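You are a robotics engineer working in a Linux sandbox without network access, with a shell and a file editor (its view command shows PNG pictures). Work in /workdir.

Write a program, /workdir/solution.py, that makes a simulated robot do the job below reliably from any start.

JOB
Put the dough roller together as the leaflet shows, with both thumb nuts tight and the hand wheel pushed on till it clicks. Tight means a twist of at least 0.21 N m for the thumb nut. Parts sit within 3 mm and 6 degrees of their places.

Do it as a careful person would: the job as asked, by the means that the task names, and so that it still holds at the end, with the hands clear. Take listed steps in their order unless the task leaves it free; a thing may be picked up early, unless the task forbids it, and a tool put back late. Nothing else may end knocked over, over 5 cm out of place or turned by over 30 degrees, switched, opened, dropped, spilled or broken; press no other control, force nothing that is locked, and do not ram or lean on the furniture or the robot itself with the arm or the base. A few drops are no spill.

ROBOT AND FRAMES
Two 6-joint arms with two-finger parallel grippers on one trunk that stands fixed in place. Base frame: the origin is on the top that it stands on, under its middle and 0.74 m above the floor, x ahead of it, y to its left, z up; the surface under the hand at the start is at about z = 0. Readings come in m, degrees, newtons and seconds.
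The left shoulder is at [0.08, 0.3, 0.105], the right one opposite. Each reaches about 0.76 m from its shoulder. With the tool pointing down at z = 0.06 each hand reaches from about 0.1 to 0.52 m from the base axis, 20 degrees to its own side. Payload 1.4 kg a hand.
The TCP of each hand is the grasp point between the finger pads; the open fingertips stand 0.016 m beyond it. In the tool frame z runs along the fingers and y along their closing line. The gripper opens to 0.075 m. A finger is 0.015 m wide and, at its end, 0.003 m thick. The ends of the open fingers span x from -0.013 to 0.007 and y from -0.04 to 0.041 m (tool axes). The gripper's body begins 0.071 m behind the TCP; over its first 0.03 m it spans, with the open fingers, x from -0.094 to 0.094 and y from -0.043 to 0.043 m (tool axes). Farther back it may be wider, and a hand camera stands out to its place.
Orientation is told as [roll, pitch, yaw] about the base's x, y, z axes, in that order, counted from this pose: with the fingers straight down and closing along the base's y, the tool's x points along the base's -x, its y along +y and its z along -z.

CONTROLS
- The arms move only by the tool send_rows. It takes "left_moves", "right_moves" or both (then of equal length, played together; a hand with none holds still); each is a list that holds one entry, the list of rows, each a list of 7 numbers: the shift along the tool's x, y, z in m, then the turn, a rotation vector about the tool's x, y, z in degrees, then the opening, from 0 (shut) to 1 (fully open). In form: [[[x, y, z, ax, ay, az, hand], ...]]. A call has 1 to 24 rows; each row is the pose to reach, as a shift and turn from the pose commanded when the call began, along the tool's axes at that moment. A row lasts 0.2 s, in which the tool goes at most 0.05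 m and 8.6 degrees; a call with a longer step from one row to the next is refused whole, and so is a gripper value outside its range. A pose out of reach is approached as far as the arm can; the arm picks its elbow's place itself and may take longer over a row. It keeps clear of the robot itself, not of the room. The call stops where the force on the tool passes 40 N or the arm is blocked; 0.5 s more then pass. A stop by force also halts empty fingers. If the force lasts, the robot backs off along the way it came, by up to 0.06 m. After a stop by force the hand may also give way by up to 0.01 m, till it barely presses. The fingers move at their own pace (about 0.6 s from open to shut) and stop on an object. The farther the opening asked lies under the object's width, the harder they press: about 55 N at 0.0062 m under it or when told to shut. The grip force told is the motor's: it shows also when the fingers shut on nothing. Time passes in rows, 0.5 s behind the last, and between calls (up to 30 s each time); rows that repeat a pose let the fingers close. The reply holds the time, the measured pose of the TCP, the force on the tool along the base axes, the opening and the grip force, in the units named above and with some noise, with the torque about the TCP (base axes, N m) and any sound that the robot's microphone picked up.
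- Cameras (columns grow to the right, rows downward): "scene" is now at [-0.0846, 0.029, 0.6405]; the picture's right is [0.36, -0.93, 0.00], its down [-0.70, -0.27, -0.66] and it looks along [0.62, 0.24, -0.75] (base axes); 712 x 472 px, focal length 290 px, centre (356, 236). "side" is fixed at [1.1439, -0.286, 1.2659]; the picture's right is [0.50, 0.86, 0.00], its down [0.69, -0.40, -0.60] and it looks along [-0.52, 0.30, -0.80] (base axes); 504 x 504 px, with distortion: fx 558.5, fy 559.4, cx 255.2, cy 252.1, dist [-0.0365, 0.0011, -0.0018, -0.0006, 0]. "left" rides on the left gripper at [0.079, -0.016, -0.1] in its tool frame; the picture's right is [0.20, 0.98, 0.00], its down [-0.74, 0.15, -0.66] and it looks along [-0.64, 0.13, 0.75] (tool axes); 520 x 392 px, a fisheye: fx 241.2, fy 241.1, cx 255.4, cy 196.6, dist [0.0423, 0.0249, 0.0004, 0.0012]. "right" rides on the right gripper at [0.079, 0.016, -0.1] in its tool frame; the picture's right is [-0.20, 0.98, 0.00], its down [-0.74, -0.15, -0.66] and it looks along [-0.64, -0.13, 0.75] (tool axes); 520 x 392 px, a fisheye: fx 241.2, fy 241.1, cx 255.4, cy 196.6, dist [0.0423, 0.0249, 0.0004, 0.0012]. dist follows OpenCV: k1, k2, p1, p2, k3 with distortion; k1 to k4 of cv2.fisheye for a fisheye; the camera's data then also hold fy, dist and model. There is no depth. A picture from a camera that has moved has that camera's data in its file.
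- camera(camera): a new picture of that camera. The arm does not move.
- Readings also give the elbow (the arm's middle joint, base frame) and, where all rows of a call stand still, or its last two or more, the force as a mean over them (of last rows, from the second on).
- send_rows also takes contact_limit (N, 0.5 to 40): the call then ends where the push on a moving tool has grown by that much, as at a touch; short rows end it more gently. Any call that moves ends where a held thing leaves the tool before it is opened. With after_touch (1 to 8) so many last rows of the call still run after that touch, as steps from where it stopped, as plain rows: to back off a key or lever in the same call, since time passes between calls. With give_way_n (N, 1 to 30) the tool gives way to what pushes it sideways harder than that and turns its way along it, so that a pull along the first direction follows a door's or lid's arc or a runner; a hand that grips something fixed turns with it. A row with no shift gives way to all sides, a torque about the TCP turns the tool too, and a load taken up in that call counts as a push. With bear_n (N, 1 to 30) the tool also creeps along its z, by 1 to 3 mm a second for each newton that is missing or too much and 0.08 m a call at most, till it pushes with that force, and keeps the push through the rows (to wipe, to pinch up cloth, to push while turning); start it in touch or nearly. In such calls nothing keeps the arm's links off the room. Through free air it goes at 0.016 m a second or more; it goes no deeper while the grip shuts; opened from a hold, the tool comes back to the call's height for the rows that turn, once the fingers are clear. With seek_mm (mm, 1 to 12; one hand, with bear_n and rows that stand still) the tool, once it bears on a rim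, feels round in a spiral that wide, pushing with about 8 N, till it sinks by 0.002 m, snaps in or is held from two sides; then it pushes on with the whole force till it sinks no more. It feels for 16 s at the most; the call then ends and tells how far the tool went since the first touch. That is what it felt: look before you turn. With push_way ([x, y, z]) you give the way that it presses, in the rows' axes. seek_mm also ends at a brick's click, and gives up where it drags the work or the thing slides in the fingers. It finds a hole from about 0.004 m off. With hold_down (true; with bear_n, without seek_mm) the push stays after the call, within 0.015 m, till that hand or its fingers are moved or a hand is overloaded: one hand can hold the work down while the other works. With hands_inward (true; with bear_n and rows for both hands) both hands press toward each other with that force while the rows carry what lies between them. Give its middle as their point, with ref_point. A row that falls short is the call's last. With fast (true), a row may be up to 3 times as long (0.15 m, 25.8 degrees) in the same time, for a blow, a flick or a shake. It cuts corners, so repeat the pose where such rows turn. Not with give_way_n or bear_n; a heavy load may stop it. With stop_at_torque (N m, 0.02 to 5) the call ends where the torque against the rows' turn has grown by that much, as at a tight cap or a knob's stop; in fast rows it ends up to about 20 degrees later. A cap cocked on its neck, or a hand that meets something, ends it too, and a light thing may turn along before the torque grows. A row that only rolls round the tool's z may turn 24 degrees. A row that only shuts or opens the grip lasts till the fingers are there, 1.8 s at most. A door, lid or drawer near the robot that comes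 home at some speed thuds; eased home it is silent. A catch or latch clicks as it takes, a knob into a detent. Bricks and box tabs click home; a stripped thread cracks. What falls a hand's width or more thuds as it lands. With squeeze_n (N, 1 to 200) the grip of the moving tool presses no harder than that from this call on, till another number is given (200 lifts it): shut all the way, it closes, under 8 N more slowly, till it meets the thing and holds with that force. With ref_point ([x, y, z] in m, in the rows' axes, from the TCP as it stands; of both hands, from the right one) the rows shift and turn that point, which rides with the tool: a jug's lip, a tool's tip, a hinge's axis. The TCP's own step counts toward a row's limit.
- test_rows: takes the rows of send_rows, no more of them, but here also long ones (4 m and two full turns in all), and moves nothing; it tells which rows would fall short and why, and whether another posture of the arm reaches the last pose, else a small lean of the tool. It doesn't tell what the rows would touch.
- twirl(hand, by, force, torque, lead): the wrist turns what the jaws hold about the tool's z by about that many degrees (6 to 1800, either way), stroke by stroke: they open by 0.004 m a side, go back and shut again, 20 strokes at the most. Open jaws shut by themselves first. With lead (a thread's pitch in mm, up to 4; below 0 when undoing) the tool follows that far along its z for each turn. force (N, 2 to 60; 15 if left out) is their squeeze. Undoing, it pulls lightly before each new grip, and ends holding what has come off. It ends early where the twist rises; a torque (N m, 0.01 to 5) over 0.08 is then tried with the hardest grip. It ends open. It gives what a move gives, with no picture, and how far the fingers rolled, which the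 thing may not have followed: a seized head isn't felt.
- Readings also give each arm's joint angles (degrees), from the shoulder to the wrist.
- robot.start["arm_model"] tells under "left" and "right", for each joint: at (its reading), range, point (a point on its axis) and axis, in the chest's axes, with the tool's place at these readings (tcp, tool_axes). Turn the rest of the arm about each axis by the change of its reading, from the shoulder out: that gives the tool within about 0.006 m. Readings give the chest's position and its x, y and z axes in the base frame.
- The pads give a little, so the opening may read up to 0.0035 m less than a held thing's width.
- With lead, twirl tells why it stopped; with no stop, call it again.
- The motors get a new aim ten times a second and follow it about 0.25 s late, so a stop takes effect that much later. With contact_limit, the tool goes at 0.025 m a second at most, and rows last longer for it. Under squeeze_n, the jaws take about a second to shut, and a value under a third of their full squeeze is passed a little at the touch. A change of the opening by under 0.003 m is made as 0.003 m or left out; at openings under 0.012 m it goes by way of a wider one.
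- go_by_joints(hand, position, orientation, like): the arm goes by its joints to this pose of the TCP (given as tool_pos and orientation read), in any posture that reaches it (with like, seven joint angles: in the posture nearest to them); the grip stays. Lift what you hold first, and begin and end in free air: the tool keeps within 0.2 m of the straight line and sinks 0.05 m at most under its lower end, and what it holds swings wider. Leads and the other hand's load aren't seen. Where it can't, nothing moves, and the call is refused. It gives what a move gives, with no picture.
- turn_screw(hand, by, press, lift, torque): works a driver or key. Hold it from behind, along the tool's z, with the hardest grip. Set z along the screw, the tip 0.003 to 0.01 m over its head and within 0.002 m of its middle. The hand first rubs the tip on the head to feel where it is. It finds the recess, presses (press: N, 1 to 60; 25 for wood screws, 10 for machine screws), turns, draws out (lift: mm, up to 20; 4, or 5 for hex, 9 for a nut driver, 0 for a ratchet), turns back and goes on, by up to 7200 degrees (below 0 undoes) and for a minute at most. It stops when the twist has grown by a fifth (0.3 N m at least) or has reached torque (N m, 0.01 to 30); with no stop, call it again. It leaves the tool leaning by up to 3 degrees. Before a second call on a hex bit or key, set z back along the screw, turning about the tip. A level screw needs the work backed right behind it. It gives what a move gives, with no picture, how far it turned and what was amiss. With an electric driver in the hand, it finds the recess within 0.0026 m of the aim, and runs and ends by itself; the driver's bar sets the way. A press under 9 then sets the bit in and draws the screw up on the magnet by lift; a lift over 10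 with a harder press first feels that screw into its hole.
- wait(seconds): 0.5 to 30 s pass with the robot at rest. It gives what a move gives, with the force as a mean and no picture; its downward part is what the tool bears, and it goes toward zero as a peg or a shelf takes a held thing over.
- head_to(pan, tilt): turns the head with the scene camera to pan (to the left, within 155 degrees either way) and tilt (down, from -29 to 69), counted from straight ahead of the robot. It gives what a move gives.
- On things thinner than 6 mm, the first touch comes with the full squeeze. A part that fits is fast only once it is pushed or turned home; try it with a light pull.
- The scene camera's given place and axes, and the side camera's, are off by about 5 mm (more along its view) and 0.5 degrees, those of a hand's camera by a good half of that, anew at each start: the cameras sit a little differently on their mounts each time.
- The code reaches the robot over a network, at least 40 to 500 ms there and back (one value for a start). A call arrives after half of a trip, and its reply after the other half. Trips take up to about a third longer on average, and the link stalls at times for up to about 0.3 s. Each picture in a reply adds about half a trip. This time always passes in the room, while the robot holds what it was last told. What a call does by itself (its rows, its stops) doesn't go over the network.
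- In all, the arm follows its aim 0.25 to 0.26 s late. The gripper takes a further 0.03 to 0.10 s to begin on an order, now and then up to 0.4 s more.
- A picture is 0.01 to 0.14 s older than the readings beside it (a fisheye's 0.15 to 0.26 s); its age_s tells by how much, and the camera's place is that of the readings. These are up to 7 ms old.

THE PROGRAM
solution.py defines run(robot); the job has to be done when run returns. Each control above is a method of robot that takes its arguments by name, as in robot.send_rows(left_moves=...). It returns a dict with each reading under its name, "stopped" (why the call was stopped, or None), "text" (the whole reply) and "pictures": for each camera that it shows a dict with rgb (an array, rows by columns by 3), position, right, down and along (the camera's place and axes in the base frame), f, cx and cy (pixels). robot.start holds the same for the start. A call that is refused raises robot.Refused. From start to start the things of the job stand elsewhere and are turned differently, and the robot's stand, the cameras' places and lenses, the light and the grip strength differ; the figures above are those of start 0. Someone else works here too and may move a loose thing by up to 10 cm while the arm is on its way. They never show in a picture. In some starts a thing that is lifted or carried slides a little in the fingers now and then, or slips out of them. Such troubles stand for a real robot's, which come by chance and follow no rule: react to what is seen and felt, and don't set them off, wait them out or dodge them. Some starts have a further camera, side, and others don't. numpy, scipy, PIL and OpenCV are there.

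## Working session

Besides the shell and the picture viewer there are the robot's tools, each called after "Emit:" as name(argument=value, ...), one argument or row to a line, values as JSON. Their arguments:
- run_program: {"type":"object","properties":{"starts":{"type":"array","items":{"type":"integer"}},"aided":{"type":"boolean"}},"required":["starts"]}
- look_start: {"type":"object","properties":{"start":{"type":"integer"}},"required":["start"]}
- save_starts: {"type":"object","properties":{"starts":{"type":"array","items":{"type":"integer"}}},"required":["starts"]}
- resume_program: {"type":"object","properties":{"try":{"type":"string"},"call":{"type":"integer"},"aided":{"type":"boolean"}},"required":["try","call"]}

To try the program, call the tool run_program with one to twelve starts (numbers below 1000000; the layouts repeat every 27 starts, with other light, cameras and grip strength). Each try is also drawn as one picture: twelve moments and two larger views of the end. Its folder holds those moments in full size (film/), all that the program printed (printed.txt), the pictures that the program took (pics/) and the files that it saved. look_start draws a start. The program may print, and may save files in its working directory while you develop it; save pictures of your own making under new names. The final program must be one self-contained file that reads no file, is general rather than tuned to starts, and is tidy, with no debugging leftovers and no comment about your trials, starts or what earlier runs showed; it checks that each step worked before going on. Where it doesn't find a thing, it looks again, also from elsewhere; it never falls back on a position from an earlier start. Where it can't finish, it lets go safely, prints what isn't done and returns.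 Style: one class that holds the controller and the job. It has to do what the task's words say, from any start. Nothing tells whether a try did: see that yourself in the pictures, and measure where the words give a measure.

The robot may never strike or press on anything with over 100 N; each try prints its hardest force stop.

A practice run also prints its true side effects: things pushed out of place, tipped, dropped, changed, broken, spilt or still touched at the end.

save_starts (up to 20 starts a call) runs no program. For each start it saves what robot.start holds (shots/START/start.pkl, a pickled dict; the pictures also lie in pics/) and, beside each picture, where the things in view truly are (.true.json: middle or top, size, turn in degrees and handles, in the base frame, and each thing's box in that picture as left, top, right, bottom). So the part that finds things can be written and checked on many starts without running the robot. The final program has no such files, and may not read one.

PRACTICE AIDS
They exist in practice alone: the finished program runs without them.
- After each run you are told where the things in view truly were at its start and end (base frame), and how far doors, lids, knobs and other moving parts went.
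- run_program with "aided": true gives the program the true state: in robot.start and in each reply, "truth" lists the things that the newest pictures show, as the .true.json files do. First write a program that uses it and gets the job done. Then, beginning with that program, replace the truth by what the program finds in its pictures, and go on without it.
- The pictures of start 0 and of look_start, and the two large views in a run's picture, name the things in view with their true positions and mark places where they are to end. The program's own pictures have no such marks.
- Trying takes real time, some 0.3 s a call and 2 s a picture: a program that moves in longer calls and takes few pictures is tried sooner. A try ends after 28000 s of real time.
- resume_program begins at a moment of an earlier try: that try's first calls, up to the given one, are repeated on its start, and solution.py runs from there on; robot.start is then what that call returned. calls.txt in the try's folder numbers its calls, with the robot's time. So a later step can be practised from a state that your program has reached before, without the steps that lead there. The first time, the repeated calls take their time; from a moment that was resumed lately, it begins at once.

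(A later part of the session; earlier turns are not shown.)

```bash
cd /workdir && ls src tmp/src_046 && diff -r src tmp/src_046 | head -300
```

```text
src:
a_geom.py
b_shape.py
c_models.py
d_vision.py
e_hand.py
f_control.py
g_job.py
h_work.py

tmp/src_046:
a_geom.py
b_shape.py
c_models.py
d_vision.py
e_hand.py
f_control.py
g_job.py
h_work.py
diff -r src/f_control.py tmp/src_046/f_control.py
8d7
< UNKNOWN = dict(error=np.zeros(14), doubt=np.diag(np.r_[STEADY, PASSING] ** 2), sighted=np.zeros(6))
19,20c18,19
<         self.arms = [Record(name=name, side=side, held=None, failed=[], looked=[], opening=FULL_OPENING, calibrated=False,
<                             lead=np.array([-PLAY, PLAY]), **UNKNOWN)
---
>         self.arms = [Record(name=name, side=side, held=None, failed=[], looked=[], opening=FULL_OPENING, sighted=np.zeros(6),
>                             lead=np.array([-PLAY, PLAY]), error=np.zeros(14), doubt=np.diag(np.r_[STEADY, PASSING] ** 2))
287c286
<     def sight(self, arm, view, shape, T, doubt, enough, support=25):
---
>     def sight(self, arm, view, shape, T, doubt, enough):
297c296
<         if found.quality < enough or found.support < support:
---
>         if found.quality < enough or found.support < 25:
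306,316c305
<         """Whether a view shows the frame. If it isn't where it is expected, the arm's error is learnt anew.
< 
<         That takes a clear view of much of it, since a corner alone fits in more ways than one."""
<         exact, fresh = variance(0.05, 0.05, 0.05, 0.01, 0.01, 0.01), Record(**vars(arm) | UNKNOWN)
<         if arm.calibrated and self.sight(arm, view, self.built, self.frame, exact, 0.5) is not None:
<             return True
<         seen = self.sight(fresh, view, self.built, self.frame, exact, 0.65, 400) is not None
<         if seen:
<             arm.error, arm.doubt, arm.sighted, arm.calibrated = fresh.error, fresh.doubt, fresh.sighted, True
<         view.pose = self.tool(arm) @ arm.mount
<         return seen
---
>         self.sight(arm, view, self.built, self.frame, variance(0.05, 0.05, 0.05, 0.01, 0.01, 0.01), 0.55)
diff -r src/h_work.py tmp/src_046/h_work.py
108c108
<         """Finds the held part and the frame in one picture. False if the frame isn't seen."""
---
>         """Finds the held part and the frame in one picture."""
111c111
<         return self.sight_frame(arm, view)
---
>         self.sight_frame(arm, view)
115c115
<         how, seen = HANDLING[arm.held.kind], False
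---
>         how = HANDLING[arm.held.kind]
117c117
<             seen |= self.locate(arm)
---
>             self.locate(arm)
126c126
<         return seen and self.held_offset(arm, seat)[1] < 0.009
---
>         return self.held_offset(arm, seat)[1] < 0.009
326c326
<         """Finds the frame, learns where the hands and their cameras truly are, and seeks the parts."""
---
>         """Finds the frame, learns where the hands' cameras sit, and seeks the parts."""
339,343d338
<         for arm, turn in product(self.arms, (0, -15, 15, -30)):
<             if not arm.calibrated:
<                 x, y, _ = self.frame[:3, 3] - arm_base(arm.side)
<                 self.travel(arm, self.parked(arm, np.degrees(np.arctan2(y, x)) * arm.side + turn))
<                 self.sight_frame(arm, self.look(arm))
```

```bash
cd /workdir && cat tmp/c7.py && cat dev/fake.py && cat dev/build.py && cat dev/ed.py
```

```text
exec(open('dev/fake.py').read())
import copy
R='runs/046_start145/pics/'
_seek=seek
def seek(*a,**k):
    global F;F=_seek(*a,**k);F.view,F.shape=a[:2];return F
d=pickle.load(open('shots/145/start.pkl','rb'));print(d['right_width'],d['left_width'])
A=Assembler(Record(start=d));A.find_frame(d['pictures']['scene'])
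for arm in A.arms: arm.told=inv(forward(arm.side,arm.q)[0])@campose(d['pictures'][arm.name])
arms0=copy.deepcopy(A.arms)
A.arms[0].q=rad([145,45,25,80,0,0]);A.arms[1].q=rad([-130,20,62,80,0,0])
for p in ('013_scene','015_scene'):
    v=A.scene_view(picture(R+p));A.find_leaflet(v);A.find_tins(v);A.survey(v)
things0=A.things;built=A.built
for kind,seats in STEPS[:2]:
    for s in seats: built=joined(built,SHAPES[kind],s[:3,3])
def near(arm,kinds): return min((t for t in A.things if t.kind in kinds),key=lambda t:norm((t.pose-A.tool(arm))[:2,3]))
rng=np.random.default_rng(int(sys.argv[1]))
for k in range(14):
    A.arms,A.things,A.built=copy.deepcopy(arms0),copy.deepcopy(things0),SHAPES['frame'];arm=A.arms[1];out=''
    if k: arm.width+=rng.normal()*1e-4
    def sh(n,w):
        arm,v=shot(A,R+f'{n:03d}_right',w+rng.normal()*2e-4);arm.q=arm.q+rad(.03)*rng.normal(size=6);return A.look(arm)
    def rep():
        global out;out+=' | %.2f %s'%(F.quality,np.degrees(arm.error[[0,3,4,5]]).round(1))
    arm.mount=find_mount(view_of(d['pictures'][arm.name]),arm.side,arm.width);out+=str((gap(arm.told,arm.mount)[:3]*1e3).round(1))
    A.sight_frame(arm,A.hand_view(arm,d['pictures'][arm.name]));rep()
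    sh(21,.075);A.confirm(arm,near(arm,BUSHES));rep();A.built=built
    sh(138,.075);A.confirm(arm,near(arm,['block']));rep()
    sh(176,.041);A.confirm(arm,near(arm,['block']));rep()
    A.sight_frame(arm,sh(185,.025));rep()
    print(out)
exec(open('/workdir/dev/lib.py').read())
def reading(qs):
    d={'stopped':None}
    for (n,side),q in zip((('left',1),('right',-1)),qs):
        T=forward(side,q)[0];d[n+'_tool_pos']=T[:3,3];d[n+'_orientation']=Rotation.from_matrix(T[:3,:3]@DOWN).as_euler('xyz',degrees=True);d[n+'_width']=.075;d[n+'_joint angles']=[0,0,0,90,0,0,0]
    return d
PARK=[rad([135,10,75,70,0,0]),rad([-60,-10,85,70,0,0])]
def world(st):
    A=Assembler(Record(start=reading(PARK)));ps=[picture(f) for f in scenes(st)[-3:]]
    f=A.find_frame(ps[0]);vs=[A.scene_view(p) for p in ps];l=A.find_leaflet(vs[0])
    for v in (vs[1],vs[0],vs[2]): A.survey(v)
    return A,vs,f,l
def campose(p): return pose(rot(rotvec(np.array([p['right'],p['down'],p['along']]).T)),p['position'])
def replay010():
    d=pickle.load(open('/workdir/shots/0/start.pkl','rb'));A=Assembler(Record(start=d));A.find_frame(d['pictures']['scene'])
    for arm in A.arms:
        arm.told=inv(forward(arm.side,arm.q)[0])@campose(d['pictures'][arm.name]);arm.mount=find_mount(view_of(d['pictures'][arm.name]),arm.side,.075)[0]
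    return A
def shot(A,path,width):
    p=picture(path);arm=A.arms['right' in path];arm.q=inverse(arm.side,campose(p)@inv(arm.told));arm.width=width
    A.robot=Record(camera=lambda camera:{'pictures':{camera:p}});return arm,A.look(arm)
def state(f):
    A=Assembler(Record(start=reading(PARK)));n,d,extra=pickle.load(open(glob.glob(f)[0],'rb'))
    d["fixtures"] = [(SHAPES[s] if isinstance(s, str) else s, T) for s, T in d["fixtures"]];vars(A).update(d);[vars(t).setdefault("fallen",False) for t in A.things+A.fitted];[vars(a).setdefault("calibrated",True) for a in A.arms];return A,extra
def shots_of(run):
    "call number -> picture path"
    calls=[int(l.split()[0]) for l in open(f'/workdir/runs/{run}/calls.txt') if 'camera' in l and l.split()[0].isdigit()]
    pics=sorted((f[:-4] for f in glob.glob(f'/workdir/runs/{run}/pics/*.png') if '/000_' not in f),key=lambda f:int(f.split('/')[-1].split('_')[0]))
    assert len(calls)==len(pics),(len(calls),len(pics))
    return dict(zip(calls,pics))
"""python3 dev/build.py [parts=N] [resume=state.pkl] [script=file] [v=1] | final"""
import sys,glob,base64
o=dict(a.split('=') for a in sys.argv[1:] if '=' in a)
s=''.join(open(f).read() for f in sorted(glob.glob('/workdir/src/*.py')))
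if 'final' not in sys.argv:
    s+=open('/workdir/dev/harness.py').read()
    s+='\nPARTS, VERBOSE, RESUME = %s, %s, %r\n'%(o.get('parts',99),o.get('v',0),base64.b64encode(open(glob.glob(o['resume'])[0],'rb').read()).decode() if 'resume' in o else None)
    import pickle
    only={}
    for item in o.get('only','').split(';'):
        if item:
            st,kinds=item.split(':');d=pickle.load(open(f'/workdir/shots/{st}/start.pkl','rb'))
            only[tuple(round(v,3) for v in d['left_tool_pos']+d['right_tool_pos'])]=kinds.split(',')
    s+='ONLY = %r\nCAP = %s\n'%(only,o.get('cap',2400))
    if 'script' in o: s+=open(o['script']).read()
compile(s,'s','exec');open('/workdir/solution.py','w').write(s)
def sub(f,a,b,n=1):
    p='/workdir/'+f if '/' in f else __import__('glob').glob('/workdir/src/'+f+'_*.py')[0]
    s=open(p).read();assert s.count(a)==n,(f,s.count(a),a[:80]);open(p,'w').write(s.replace(a,b))
def method(f,name,new):
    import re
    p=__import__('glob').glob('/workdir/src/'+f+'_*.py')[0];s=open(p).read()
    m=re.search(r'^    def %s\(.*?(?=^    def |^    # ---|^def |\Z)'%name,s,re.S|re.M);assert m,name
    tail=m[0][len(m[0].rstrip('\n')):]
    open(p,'w').write(s[:m.start()]+(new.strip('\n')+tail if new.strip() else '')+s[m.end():])
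```

```bash
cd /workdir && cat src/h_work.py
```

```text
    # ------------------------------------------------------------ taking a part and putting it down

    def approach(self, arm, thing, tool):
        """Looks at a loose part once more from close by, and brings the tool to this pose in the part's frame."""
        if not self.travel(arm, self.posture(arm, shift(HOVER * Z) @ thing.pose @ tool)) or not self.confirm(arm, thing):
            return False
        target = thing.pose @ tool
        if not np.isfinite(self.merit(arm, target[None], arm.opening, thing, 0.002)[0]):
            return False
        for height, slack in ((0.02, 8), (0, 2)):
            if self.glide(arm, shift(height * Z) @ target):
                self.trim(arm, shift(height * Z) @ target, TIP, variance(2.5, 2.5, slack, 1.5, 1.5, 2), 2)
        if norm(apply(self.tool(arm), TIP) - apply(target, TIP)) < 0.007:
            return True
        self.rise(arm, HOVER)
        return False

    def pick(self, plan):
        """Takes a part. False if the hand didn't get to it."""
        arm, thing = plan.arm, plan.thing
        arm.opening = plan.gape
        arm.failed.append(thing.pose @ plan.tool)
        if not self.approach(arm, thing, plan.tool):
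            return False
        self.set_fingers(arm, 0)
        if abs(arm.width - plan.width) > GRIP_PLAY:
            self.set_fingers(arm, max(arm.width + 0.008, plan.gape))
            self.rise(arm, HOVER)
            self.lose(thing)
            return False
        if not thing.fallen:
            if thing.kind in STANDS and thing.home is None:
                self.fixtures.append((SHAPES[STANDS[thing.kind]], thing.pose))
            thing.home = thing.pose
        thing.grip = inv(plan.grasp @ twist(gap(np.eye(4), inv(thing.pose @ plan.tool) @ self.tool(arm)) * [1, 0, 1, 0, 1, 0]))
        arm.held, thing.width = thing, plan.width
        self.rise(arm, HOVER)
        arm.failed.pop()
        return True

    def shove(self, thing, reach):
        """Slides a part that is hard to reach to a better place. False if that is harder still."""
        merit, arm, gape, start, end = max(self.shoves(thing), key=lambda way: way[0], default=[-np.inf] * 5)
        if merit <= reach - 1:
            return False
        arm.opening = gape
        arm.failed.append(thing.pose @ start)
        if self.approach(arm, thing, start):
            self.set_fingers(arm, NARROW)
            self.glide(arm, thing.pose @ end, 0.2, free=False)
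            self.set_fingers(arm, gape)
            self.rise(arm, 0.06)
            self.forget(thing)
            thing.pose = thing.pose @ end @ inv(start)
        return True

    def let_go(self, arm, meant, way=Z):
        """Opens the fingers a little, turns the tool as it was meant to stand, and draws it off the part."""
        thing, arm.held = arm.held, None
        thing.pose, thing.fallen = self.tool(arm) @ thing.grip, True
        self.relax(arm)
        self.set_fingers(arm, thing.width + 0.007)
        if norm(gap(self.tool(arm), meant)[3:]) > rad(3):
            self.glide(arm, pose(meant[:3, :3], apply(self.tool(arm), TIP) + 0.002 * way) @ shift(-TIP), free=False)
        self.rise(arm, 0.05, unit(way - meant[:3, 1] * (way @ meant[:3, 1])))

    def put_down(self, arm, place):
        """Sets the held part down at this place, or elsewhere on the table if there is none or it doesn't suit the arm."""
        thing, wanted = arm.held, [] if place is None else [place]
        places = np.array([*wanted, *self.stops(thing, HEADINGS @ lie_of(thing))[0]]).reshape(-1, 4, 4)
        merit = self.merit(arm, shift([[0 * Z], [0.04 * Z]]) @ places @ inv(thing.grip), thing.width + 0.007, thing, 0.005).min(0)
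        merit[len(wanted):] -= 10 + 3 * norm((places[len(wanted):] - self.tool(arm))[:, :3, 3], axis=1)
        for place in places[np.argsort(-merit)[:min(3, np.isfinite(merit).sum())]]:
            if self.travel(arm, self.posture(arm, shift(0.03 * Z) @ place @ inv(thing.grip))):
                break
            arm.failed.append(place @ inv(thing.grip))
        else:
            raise RuntimeError(f"the {thing.kind} couldn't be put down")
        self.sight_held(arm, self.look(arm))
        tool = place @ inv(thing.grip)
        lowest = -min(0.008, room_below(self.balls(arm, self.posture(arm, tool), thing.width)) + 0.004)
        for height in (0.02, 0):
            self.glide(arm, shift((lowest + height) * Z) @ tool, 0.2, free=height > 0)
        self.let_go(arm, self.tool(arm))
        thing.pose, thing.fallen = shift((thing.pose - place)[:3, 3] * [1, 1, 0]) @ place, False

    # ------------------------------------------------------------ putting a part in

    def tool_at(self, arm, seat, height):
        """Where the tool is when its part is that far from a seat."""
        return self.frame @ shift(height * HANDLING[arm.held.kind].way) @ seat @ inv(arm.held.grip)

    def offset(self, kind, seat, T):
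        """How far a part at T (in the frame) is from a seat along its way in, and beside that way, at its worse end."""
        how = HANDLING[kind]
        d = apply(T, how.ends) - apply(seat, how.ends)
        return (d @ how.way).max(), norm(np.cross(d, how.way), axis=1).max()

    def held_offset(self, arm, seat):
        return self.offset(arm.held.kind, seat, inv(self.frame) @ self.tool(arm) @ arm.held.grip)

    def swung(self, arm, q, height):
        """A posture raised by the shoulder alone, which leaves all other joints where friction holds them."""
        return q + LIFT * height / (self.motion(arm, (self.tool(arm, q) @ arm.held.grip)[:3, 3], q)[2] @ LIFT)

    def locate(self, arm):
        """Finds the held part and the frame in one picture. False if the frame isn't seen."""
        view = self.look(arm)
        self.sight_held(arm, view)
        return self.sight_frame(arm, view)

    def line_up(self, arm, seat):
        """Brings the held part right before where it engages, by sight."""
        how, seen = HANDLING[arm.held.kind], False
        for _ in range(4):
            seen |= self.locate(arm)
            entry = self.posture(arm, self.tool_at(arm, seat, how.entry))
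            if entry[2] < LOW[2] + 0.01 or np.abs(entry - np.clip(entry, LOW, HIGH)).max() > rad(1):
                return False
            hover = self.tool(arm, self.swung(arm, entry, 0.006)) if how.way[2] else self.tool_at(arm, seat, how.entry + 0.005)
            if self.held_offset(arm, seat)[0] > how.entry + 0.017:
                self.glide(arm, hover)
            elif not self.trim(arm, hover, arm.held.grip[:3, 3], how.tolerance):
                break
        return seen and self.held_offset(arm, seat)[1] < 0.009

    def wiggle(self, arm, seat, height):
        """Moves the held part round in a growing spiral, turning it to and fro, while it is pushed toward this height."""
        how, grip = HANDLING[arm.held.kind], arm.held.grip
        angle = np.linspace(0, 8 * np.pi, 41)[:, None]
        size = np.minimum(0.3 + angle / 28, (8 * np.pi - angle) / 3)
        round_about = 0.0065 * size * (np.cos(angle) * X + np.sin(angle) * np.cross(how.way, X))
        parts = shift(round_about + height * how.way) @ seat @ pose(rot(rad(1.5) * size * np.sin(0.62 * angle) * Z))
        self.follow(arm, self.posture(arm, self.frame @ parts @ inv(grip)), free=False)

    def work_in(self, arm, seat, depth):
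        """Whether the held part has come this near to its seat. If it hasn't, it is wiggled."""
        how = HANDLING[arm.held.kind]
        for wiggled in (False, True):
            self.locate(arm)
            height, beside = self.held_offset(arm, seat)
            engaged = height < depth and beside < 0.004 + 1.5 * how.vague
            if wiggled or engaged:
                return engaged
            self.wiggle(arm, seat, min(height, how.entry) - 0.009)

    def let_down(self, arm, seat):
        """Moves the held part in with a light push. False if it doesn't go in."""
        how = HANDLING[arm.held.kind]
        depth = how.entry - 0.014 - self.held_offset(arm, seat)[0]
        if how.way[2]:
            self.follow(arm, [self.swung(arm, arm.q, depth)], 0.15, free=False)
        else:
            self.glide(arm, shift(depth * self.frame[:3, :3] @ how.way) @ self.tool(arm), 0.15, free=False)
        if not self.work_in(arm, seat, how.entry - 0.0035):
            return False
        fall = how.loose + self.release(arm, arm.held, seat[None], inv(arm.held.grip)[None], arm.held.width)[0][0]
        if how.loose or self.held_offset(arm, seat)[0] < fall + 0.002:
            return True
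        self.glide(arm, self.tool_at(arm, seat, fall if fall else -0.005), 0.2, free=False)
        return self.work_in(arm, seat, 1.3 * fall + 0.005) or self.held_offset(arm, seat)[0] < how.entry - 0.015

    def put_in(self, arm, seat):
        """Puts the held part into its seat, or else back where it came from. True if it was let go in the seat."""
        how = HANDLING[arm.held.kind]
        if self.travel(arm, self.posture(arm, self.tool_at(arm, seat, how.above))):
            for across, along in ((0, 0), (-1, 0), (1, 0), (0, 1), (0, -1)):
                if not self.line_up(arm, shift(how.vague * (across * X + along * np.cross(how.way, X))) @ seat):
                    break
                if self.let_down(arm, seat):
                    self.let_go(arm, self.tool_at(arm, seat, 0), Z if how.way[2] else -self.tool(arm)[:3, 2])
                    self.set_fingers(arm, FULL_OPENING)
                    return True
                self.glide(arm, self.tool_at(arm, seat, how.entry + 0.008))
            self.rise(arm, 0.03, self.frame[:3, :3] @ how.way)
        arm.failed.append(self.tool_at(arm, seat, how.above - 0.01))
        self.put_down(arm, arm.held.home)
        return False

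    def inspect(self, arm, thing, seat, heights, enough=0.5):
        """Seeks a part at about these heights over its seat. Gives its pose in the frame, or None."""
        view = self.look(arm)
        self.sight_frame(arm, view)
        shape, way, others = SEATED[thing.kind], HANDLING[thing.kind].way, self.screens(arm, view, thing.pose)
        spread = variance(*(0.8 + 2.2 * np.abs(way @ seat[:3, :3])), 2, 2, 1)
        fits = [fit(view, shape, inv(view.pose) @ self.frame @ shift(h * way) @ seat, spread, others) for h in heights]
        found = max(fits, key=lambda f: f.quality + 0.1 * (f is fits[0]))
        enough = max(enough, showing_through(view, shape, found.pose, (self.built, self.frame)))
        return inv(self.frame) @ view.pose @ found.pose if found.quality > enough and found.support > 15 else None

    def check(self, arm, thing, seat, enough):
        """Whether a part is seen well enough to rest where it should. If it sticks on its way there, it is pushed home."""
        how, T = HANDLING[thing.kind], None
        seat = planar(*seat[:2, 3], yaw_of(seat), seat[2, 3]) if how.way[2] else seat
        heights = np.arange(how.loose, how.entry + 0.006, 0.006)
        for count in range(4):
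            T = self.inspect(self.look_at(thing) if count else arm, thing, seat, heights, enough)
            if T is None:
                continue
            thing.pose, (height, beside) = self.frame @ T, self.offset(thing.kind, seat, T)
            if height < how.loose + 0.004 and beside < 0.004:
                thing.pose = self.frame @ shift((T - seat)[:3, 3] * [1, 1, 0]) @ seat
                self.fitted.append(thing)
                self.forget(thing)
                return True
            if count in (1, 2) and beside < 0.004:
                shape, end = SHAPES[thing.kind], max(how.ends, key=lambda end: T[:3, :3] @ end @ how.way)
                face = 0.009 if thing.kind == "wheel" else (shape.centre + shape.extent)[2]
                self.push(thing, apply(T, 0.55 * end) + face * how.way, [8, 14])
        if T is None:
            self.forget(thing)
        return False

    # ------------------------------------------------------------ the nuts and the wheel

    def stroke(self, arm, nut):
        """The longest clockwise run of grasps round a nut that the arm can follow."""
        best, score = [], -np.inf
        for lean in range(0, 51, 5):
            grasps = holds([NUT_RIM], np.arange(270, -270, -STROKE_STEP), [lean], 0)[0]
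            tools = shift([[0 * Z], [0.012 * Z]]) @ nut.pose @ grasps
            fine = (self.ease(arm, tools) > -0.3).all(0)
            if fine.any():
                fine[fine] = (self.room(arm, self.posture(arm, tools[:, fine]), 0.046, nut) > TOUCH).all(0)
            for run in np.split(np.arange(len(fine)), np.flatnonzero(np.diff(fine)) + 1):
                run = run[max(len(run) - 25, 0) // 2:][:25]
                if fine[run[0]] and len(run) - lean / 8 > score:
                    best, score = grasps[run], len(run) - lean / 8
        return best

    def tighten(self, arm, path):
        """Turns a nut in small steps with the full grip, till it resists enough. Gives the twist that it took."""
        self.set_fingers(arm, 0)
        twists = []
        for before, q in zip(path, path[1:]):
            self.play(arm, [self.rest(arm, q) + np.clip((q - before) / rad(0.05), -1, 1) * PLAY] * 2)
            twists.append(self.reply[arm.name + "_torque"][2] - WRIST_DRAG)
            if min(twists[-2:]) > TWIST or self.blocked:
                break
        return max(twists)

    def screw(self, nut, seat):
        """Runs a nut down stroke by stroke, with a light grip that slips once it is seated, and tightens it. Gives the twist."""
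        self.begin_afresh()
        nut.pose = self.frame @ seat
        arm, grasps = max(((arm, self.stroke(arm, nut)) for arm in self.arms),
                          key=lambda way: len(way[1]) - 100 * norm((nut.pose[:3, 3] - arm_base(way[0].side))[:2]))
        if len(grasps) < 4:
            raise RuntimeError("there is no room to turn a nut")
        height, arm.opening = HANDLING["nut"].loose, 0.048
        self.travel(arm, self.posture(arm, nut.pose @ shift(0.04 * Z) @ grasps[0]))
        self.sight_frame(arm, self.look(arm))
        self.glide(arm, self.frame @ seat @ shift(height * Z) @ grasps[0])
        for _ in range(20 + 600 // len(grasps)):
            T = self.inspect(arm, nut, seat, height + np.array([0, -0.002, 0.002]))
            before, height = height, height - 0.0003 if T is None else (T - seat)[2, 3]
            stud = self.frame @ seat @ shift((height - 0.001) * Z)
            self.trim(arm, stud @ grasps[0], TIP, variance(2, 2, 2.5, 2, 2, 5), 1)
            if height < 0.002 and before - height < 1e-5 * len(grasps) or height < -0.002:
                tools = stud @ turned(Z, np.arange(0, -STROKE_STEP * min(len(grasps) - 1, 8), -1.5)) @ grasps[0]
                twist = self.tighten(arm, self.posture(arm, tools))
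            else:
                self.set_fingers(arm, 0.029)
                self.follow(arm, self.posture(arm, stud @ grasps[::-2][::-1]), free=False, relax=False)
                twist = 0
            self.relax(arm)
            self.set_fingers(arm, 0.048)
            if twist > TWIST:
                self.rise(arm, 0.05)
                return twist
            path = self.posture(arm, stud @ grasps[::2])
            self.follow(arm, path[np.abs(path - arm.q).max(1).argmin()::-1])
        raise RuntimeError("a nut didn't get tight")

    def press(self, arm, force):
        """Pushes with the fingertips for a moment, by laying the aim beyond them."""
        bend = self.bend(arm, arm.q, force, apply(self.tool(arm), TIP))
        self.play(arm, [self.rest(arm, arm.q) + bend + np.clip(bend, -0.7 * PLAY, 0.7 * PLAY)] * 4, 0.3)
        self.play(arm, [self.rest(arm, arm.q)] * 2, 0.5)

    def push(self, thing, point, forces):
        """Pushes a part along its way in, with the fingertips on either side of a point (in the frame), till it clicks."""
        way, slants = HANDLING[thing.kind].way, range(-40, 41, 10)
        R = Rotation.from_euler("XYZ", list(product(slants, slants, range(0, 360, 30))), degrees=True).as_matrix()
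        R = rot(np.cross(Z, way) * np.pi / 2) @ R @ DOWN
        tools = pose(R, point - R @ [0.001, 0, 0.016])
        merit = [np.min([self.merit(arm, self.frame @ shift(far * way) @ tools, 0.022, None) for far in (0.004, 0.05)], 0)
                 - 30 * (1 + R[:, :, 2] @ way) for arm in self.arms]
        if not np.isfinite(np.max(merit)):
            return
        k, n = np.unravel_index(np.argmax(merit), np.shape(merit))
        away, near, nearer, beyond = self.frame @ shift(np.outer([0.05, 0.03, 0.02, -0.005], way)) @ tools[n]
        arm = self.arms[k]
        arm.opening = 0.022
        arm.failed.append(beyond)
        if self.travel(arm, self.posture(arm, away)):
            for tool in (near, nearer):
                self.sight_frame(arm, self.look(arm))
                self.glide(arm, tool)
                self.trim(arm, tool, TIP, variance(*(1.5 + 1.5 * np.abs(way)), 3, 3, 3))
            self.glide(arm, beyond, 0.15, free=False)
            for force in forces:
                if not self.snapped:
                    self.press(arm, -force * self.frame[:3, :3] @ way)
            self.rise(arm, 0.05, self.frame[:3, :3] @ way)

    def push_on(self, wheel, seat):
        """Pushes the wheel along its shaft till it clicks."""
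        for _ in range(6):
            if not self.snapped:
                self.push(wheel, seat[:3, 3] - 0.009 * Y, range(8, 37, 4))
        if not self.snapped:
            raise RuntimeError("the wheel didn't click")

    # ------------------------------------------------------------ the job

    def find_frame(self, picture):
        view = self.scene_view(picture)
        for found in spot(view, "frame", np.array([0.38, 0.12]), 0.25, 2)[:1]:
            if found.quality > 0.65:
                self.frame = planar(*found.pose[:2, 3], wrap(yaw_of(found.pose), np.pi))
                self.fixtures = [(SHAPES["frame"], self.frame), (SHAPES["mast"], np.eye(4))]

    def get_ready(self):
        """Finds the frame, learns where the hands and their cameras truly are, and seeks the parts."""
        pictures = self.robot.start["pictures"]
        self.find_frame(pictures["scene"])
        for pan in (0, 40, -30):
            if self.frame is None:
                self.find_frame(self.look_round(pan, 50))
        if self.frame is None:
            raise RuntimeError("the roller's frame wasn't found")
        for arm in self.arms:
            arm.mount = find_mount(view_of(pictures[arm.name]), arm.side, arm.width)
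            self.sight_frame(arm, self.hand_view(arm, pictures[arm.name]))
            self.anchor(arm)
            self.follow(arm, self.route(arm, self.parked(arm, np.degrees(arm.q[0]) * arm.side)), pause=1)
        for arm, turn in product(self.arms, (0, -15, 15, -30)):
            if not arm.calibrated:
                x, y, _ = self.frame[:3, 3] - arm_base(arm.side)
                self.travel(arm, self.parked(arm, np.degrees(np.arctan2(y, x)) * arm.side + turn))
                self.sight_frame(arm, self.look(arm))
        self.search([kind for kind, _ in STEPS])
        on_table = [T[:2, 3] for shape, T in self.obstacles() if shape is not SHAPES["tin"]]
        on_table += [arm_base(arm.side)[:2] for arm in self.arms]
        self.places = PLACES[Delaunay(on_table).find_simplex(PLACES[:, :2]) >= 0]

    def on_frame(self, thing):
        return thing.fallen and (np.abs((inv(self.frame) @ thing.pose)[:2, 3]) < [0.14, 0.18]).all()

    def loose(self, kind):
        """The loose parts that will do as this kind, each in that kind's frame; those that lie best come first."""
        things = [t for t in self.things if t.kind == kind or {t.kind, kind} == set(BUSHES)]
        for thing in things:
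            if thing.kind != kind or kind in ("block", "plate") and thing.pose[2, 2] < -0.5:
                thing.kind, thing.pose = kind, thing.pose @ FLIPS[kind]
        ranks = [round(t.pose[2, 2] - 0.3) + 3 * self.on_frame(t) for t in things]
        return [thing for thing, rank in zip(things, ranks) if rank == max(ranks)]

    def candidates(self, kind):
        """The parts to choose from. They are sought if none is known, and looked at from close by if in doubt."""
        searches = 0
        for _ in range(20):
            things = self.loose(kind)
            upright = bool(things) and things[0].pose[2, 2] > 0.8
            doubtful = [t for t in (things if upright else self.things) if t.kind == kind and not t.sure]
            if doubtful:
                if not self.confirm(self.look_at(doubtful[0]), doubtful[0]):
                    self.hunt(doubtful[0])
            elif not upright and self.missing(family_of(kind)) > 0 and searches < 3:
                self.search(family_of(kind))
                searches += 1
                if searches == 2:
                    self.upset.add(family_of(kind))
                    self.mistaken = []
            else:
                break
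        if not self.loose(kind):
            raise RuntimeError(f"no {kind} was found")
        return self.loose(kind)

    def choose(self, kind, seat):
        """The best next move toward getting a part into a seat."""
        things = self.candidates(kind)
        if things[0].pose[2, 2] > 0.8 or kind not in BLOCKS:
            gives = [self.giving(arm, things[0], seat) for arm in self.arms]
            plans = [self.plan(thing, HANDLING[kind], gives) for thing in things]
        else:
            plans = [self.moving(thing, True) for thing in things]
        plan = max(plans, key=lambda plan: (plan.merit, plan.reach))
        return plan.reach < -2.5 and self.clearing(plan.thing, plan.reach) or plan

    def carry_out(self, plan):
        """True if the plan's part is in its seat afterwards."""
        arm, thing, up = plan.arm, plan.thing, plan.thing.pose[2, :3]
        hard = plan.reach < (-2.5 if thing.kind in ("plate", "bridge") else -4.5)
        if hard and thing.kind not in STANDS and thing.pose[2, 3] < 0.05 and self.shove(thing, plan.reach):
            return False
        if not np.isfinite(plan.merit):
            self.distrust(thing)
            return False
        if not self.pick(plan):
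            return False
        if plan.last:
            return self.put_in(arm, plan.goal) and self.check(arm, thing, plan.goal, 0.55)
        self.put_down(arm, plan.goal)
        thing.sure = thing.pose[2, :3] @ up > 0.9
        return False

    def begin_afresh(self):
        self.snapped = False
        for arm in self.arms:
            arm.failed, arm.looked = [], []

    def recover(self, lost, seat):
        """Seeks a part that was lost. Gives it if it has fallen into its seat."""
        place = self.frame @ seat
        self.hunt(lost)
        if self.missing(family_of(lost.kind)) > 0 and norm((lost.pose - place)[:2, 3]) < 0.05:
            lost.pose, lost.fallen = place, True
            self.things.append(lost)
        for thing in self.loose(lost.kind):
            over_seat = norm((thing.pose - place)[:2, 3]) < 0.006 and thing.pose[2, 2] > 0.95
            if over_seat and self.check(self.look_at(thing), thing, seat, 0.65):
                return thing

    def fit_part(self, kind, seat):
        """Gets a part of this kind into a seat, trying anew after whatever goes amiss."""
        self.begin_afresh()
        for _ in range(20):
            plan, known = self.choose(kind, seat), len(self.things)
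            try:
                if self.carry_out(plan):
                    return plan.thing
            except InterruptedError:
                self.rise(plan.arm, 0.02)
            thing = len(self.things) < known and self.recover(plan.thing, seat)
            if thing:
                return thing
        raise RuntimeError(f"the {kind} couldn't be put in")

    def withdraw(self):
        """Puts back what is still held, and takes the hands clear."""
        for arm in sorted(self.arms, key=lambda arm: not arm.held):
            with suppress(*TROUBLES, self.robot.Refused):
                if arm.held:
                    self.put_down(arm, arm.held.home)
            with suppress(*TROUBLES, self.robot.Refused):
                self.travel(arm, self.parked(arm))

    def work(self):
        undone, twists = [(kind, seat) for kind, seats in STEPS for seat in seats], []
        try:
            self.get_ready()
            while undone:
                kind, seat = undone[0]
                thing = self.fit_part(kind, seat)
                if kind == "nut":
                    twists.append(self.screw(thing, seat))
                elif kind == "wheel":
                    self.push_on(thing, seat)
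                self.built = joined(self.built, SHAPES[kind], (inv(self.frame) @ thing.pose)[:3, 3])
                undone.pop(0)
            print(f"Done: all parts are seated, the nuts took {twists[0]:.2f} and {twists[1]:.2f} N m, and the wheel clicked.")
        except (*TROUBLES, self.robot.Refused) as trouble:
            print(f"Stopped: {trouble}. Not done: {', '.join(kind for kind, _ in undone)}.")
        if self.frame is not None:
            self.withdraw()


def run(robot):
    Assembler(robot).work()
```

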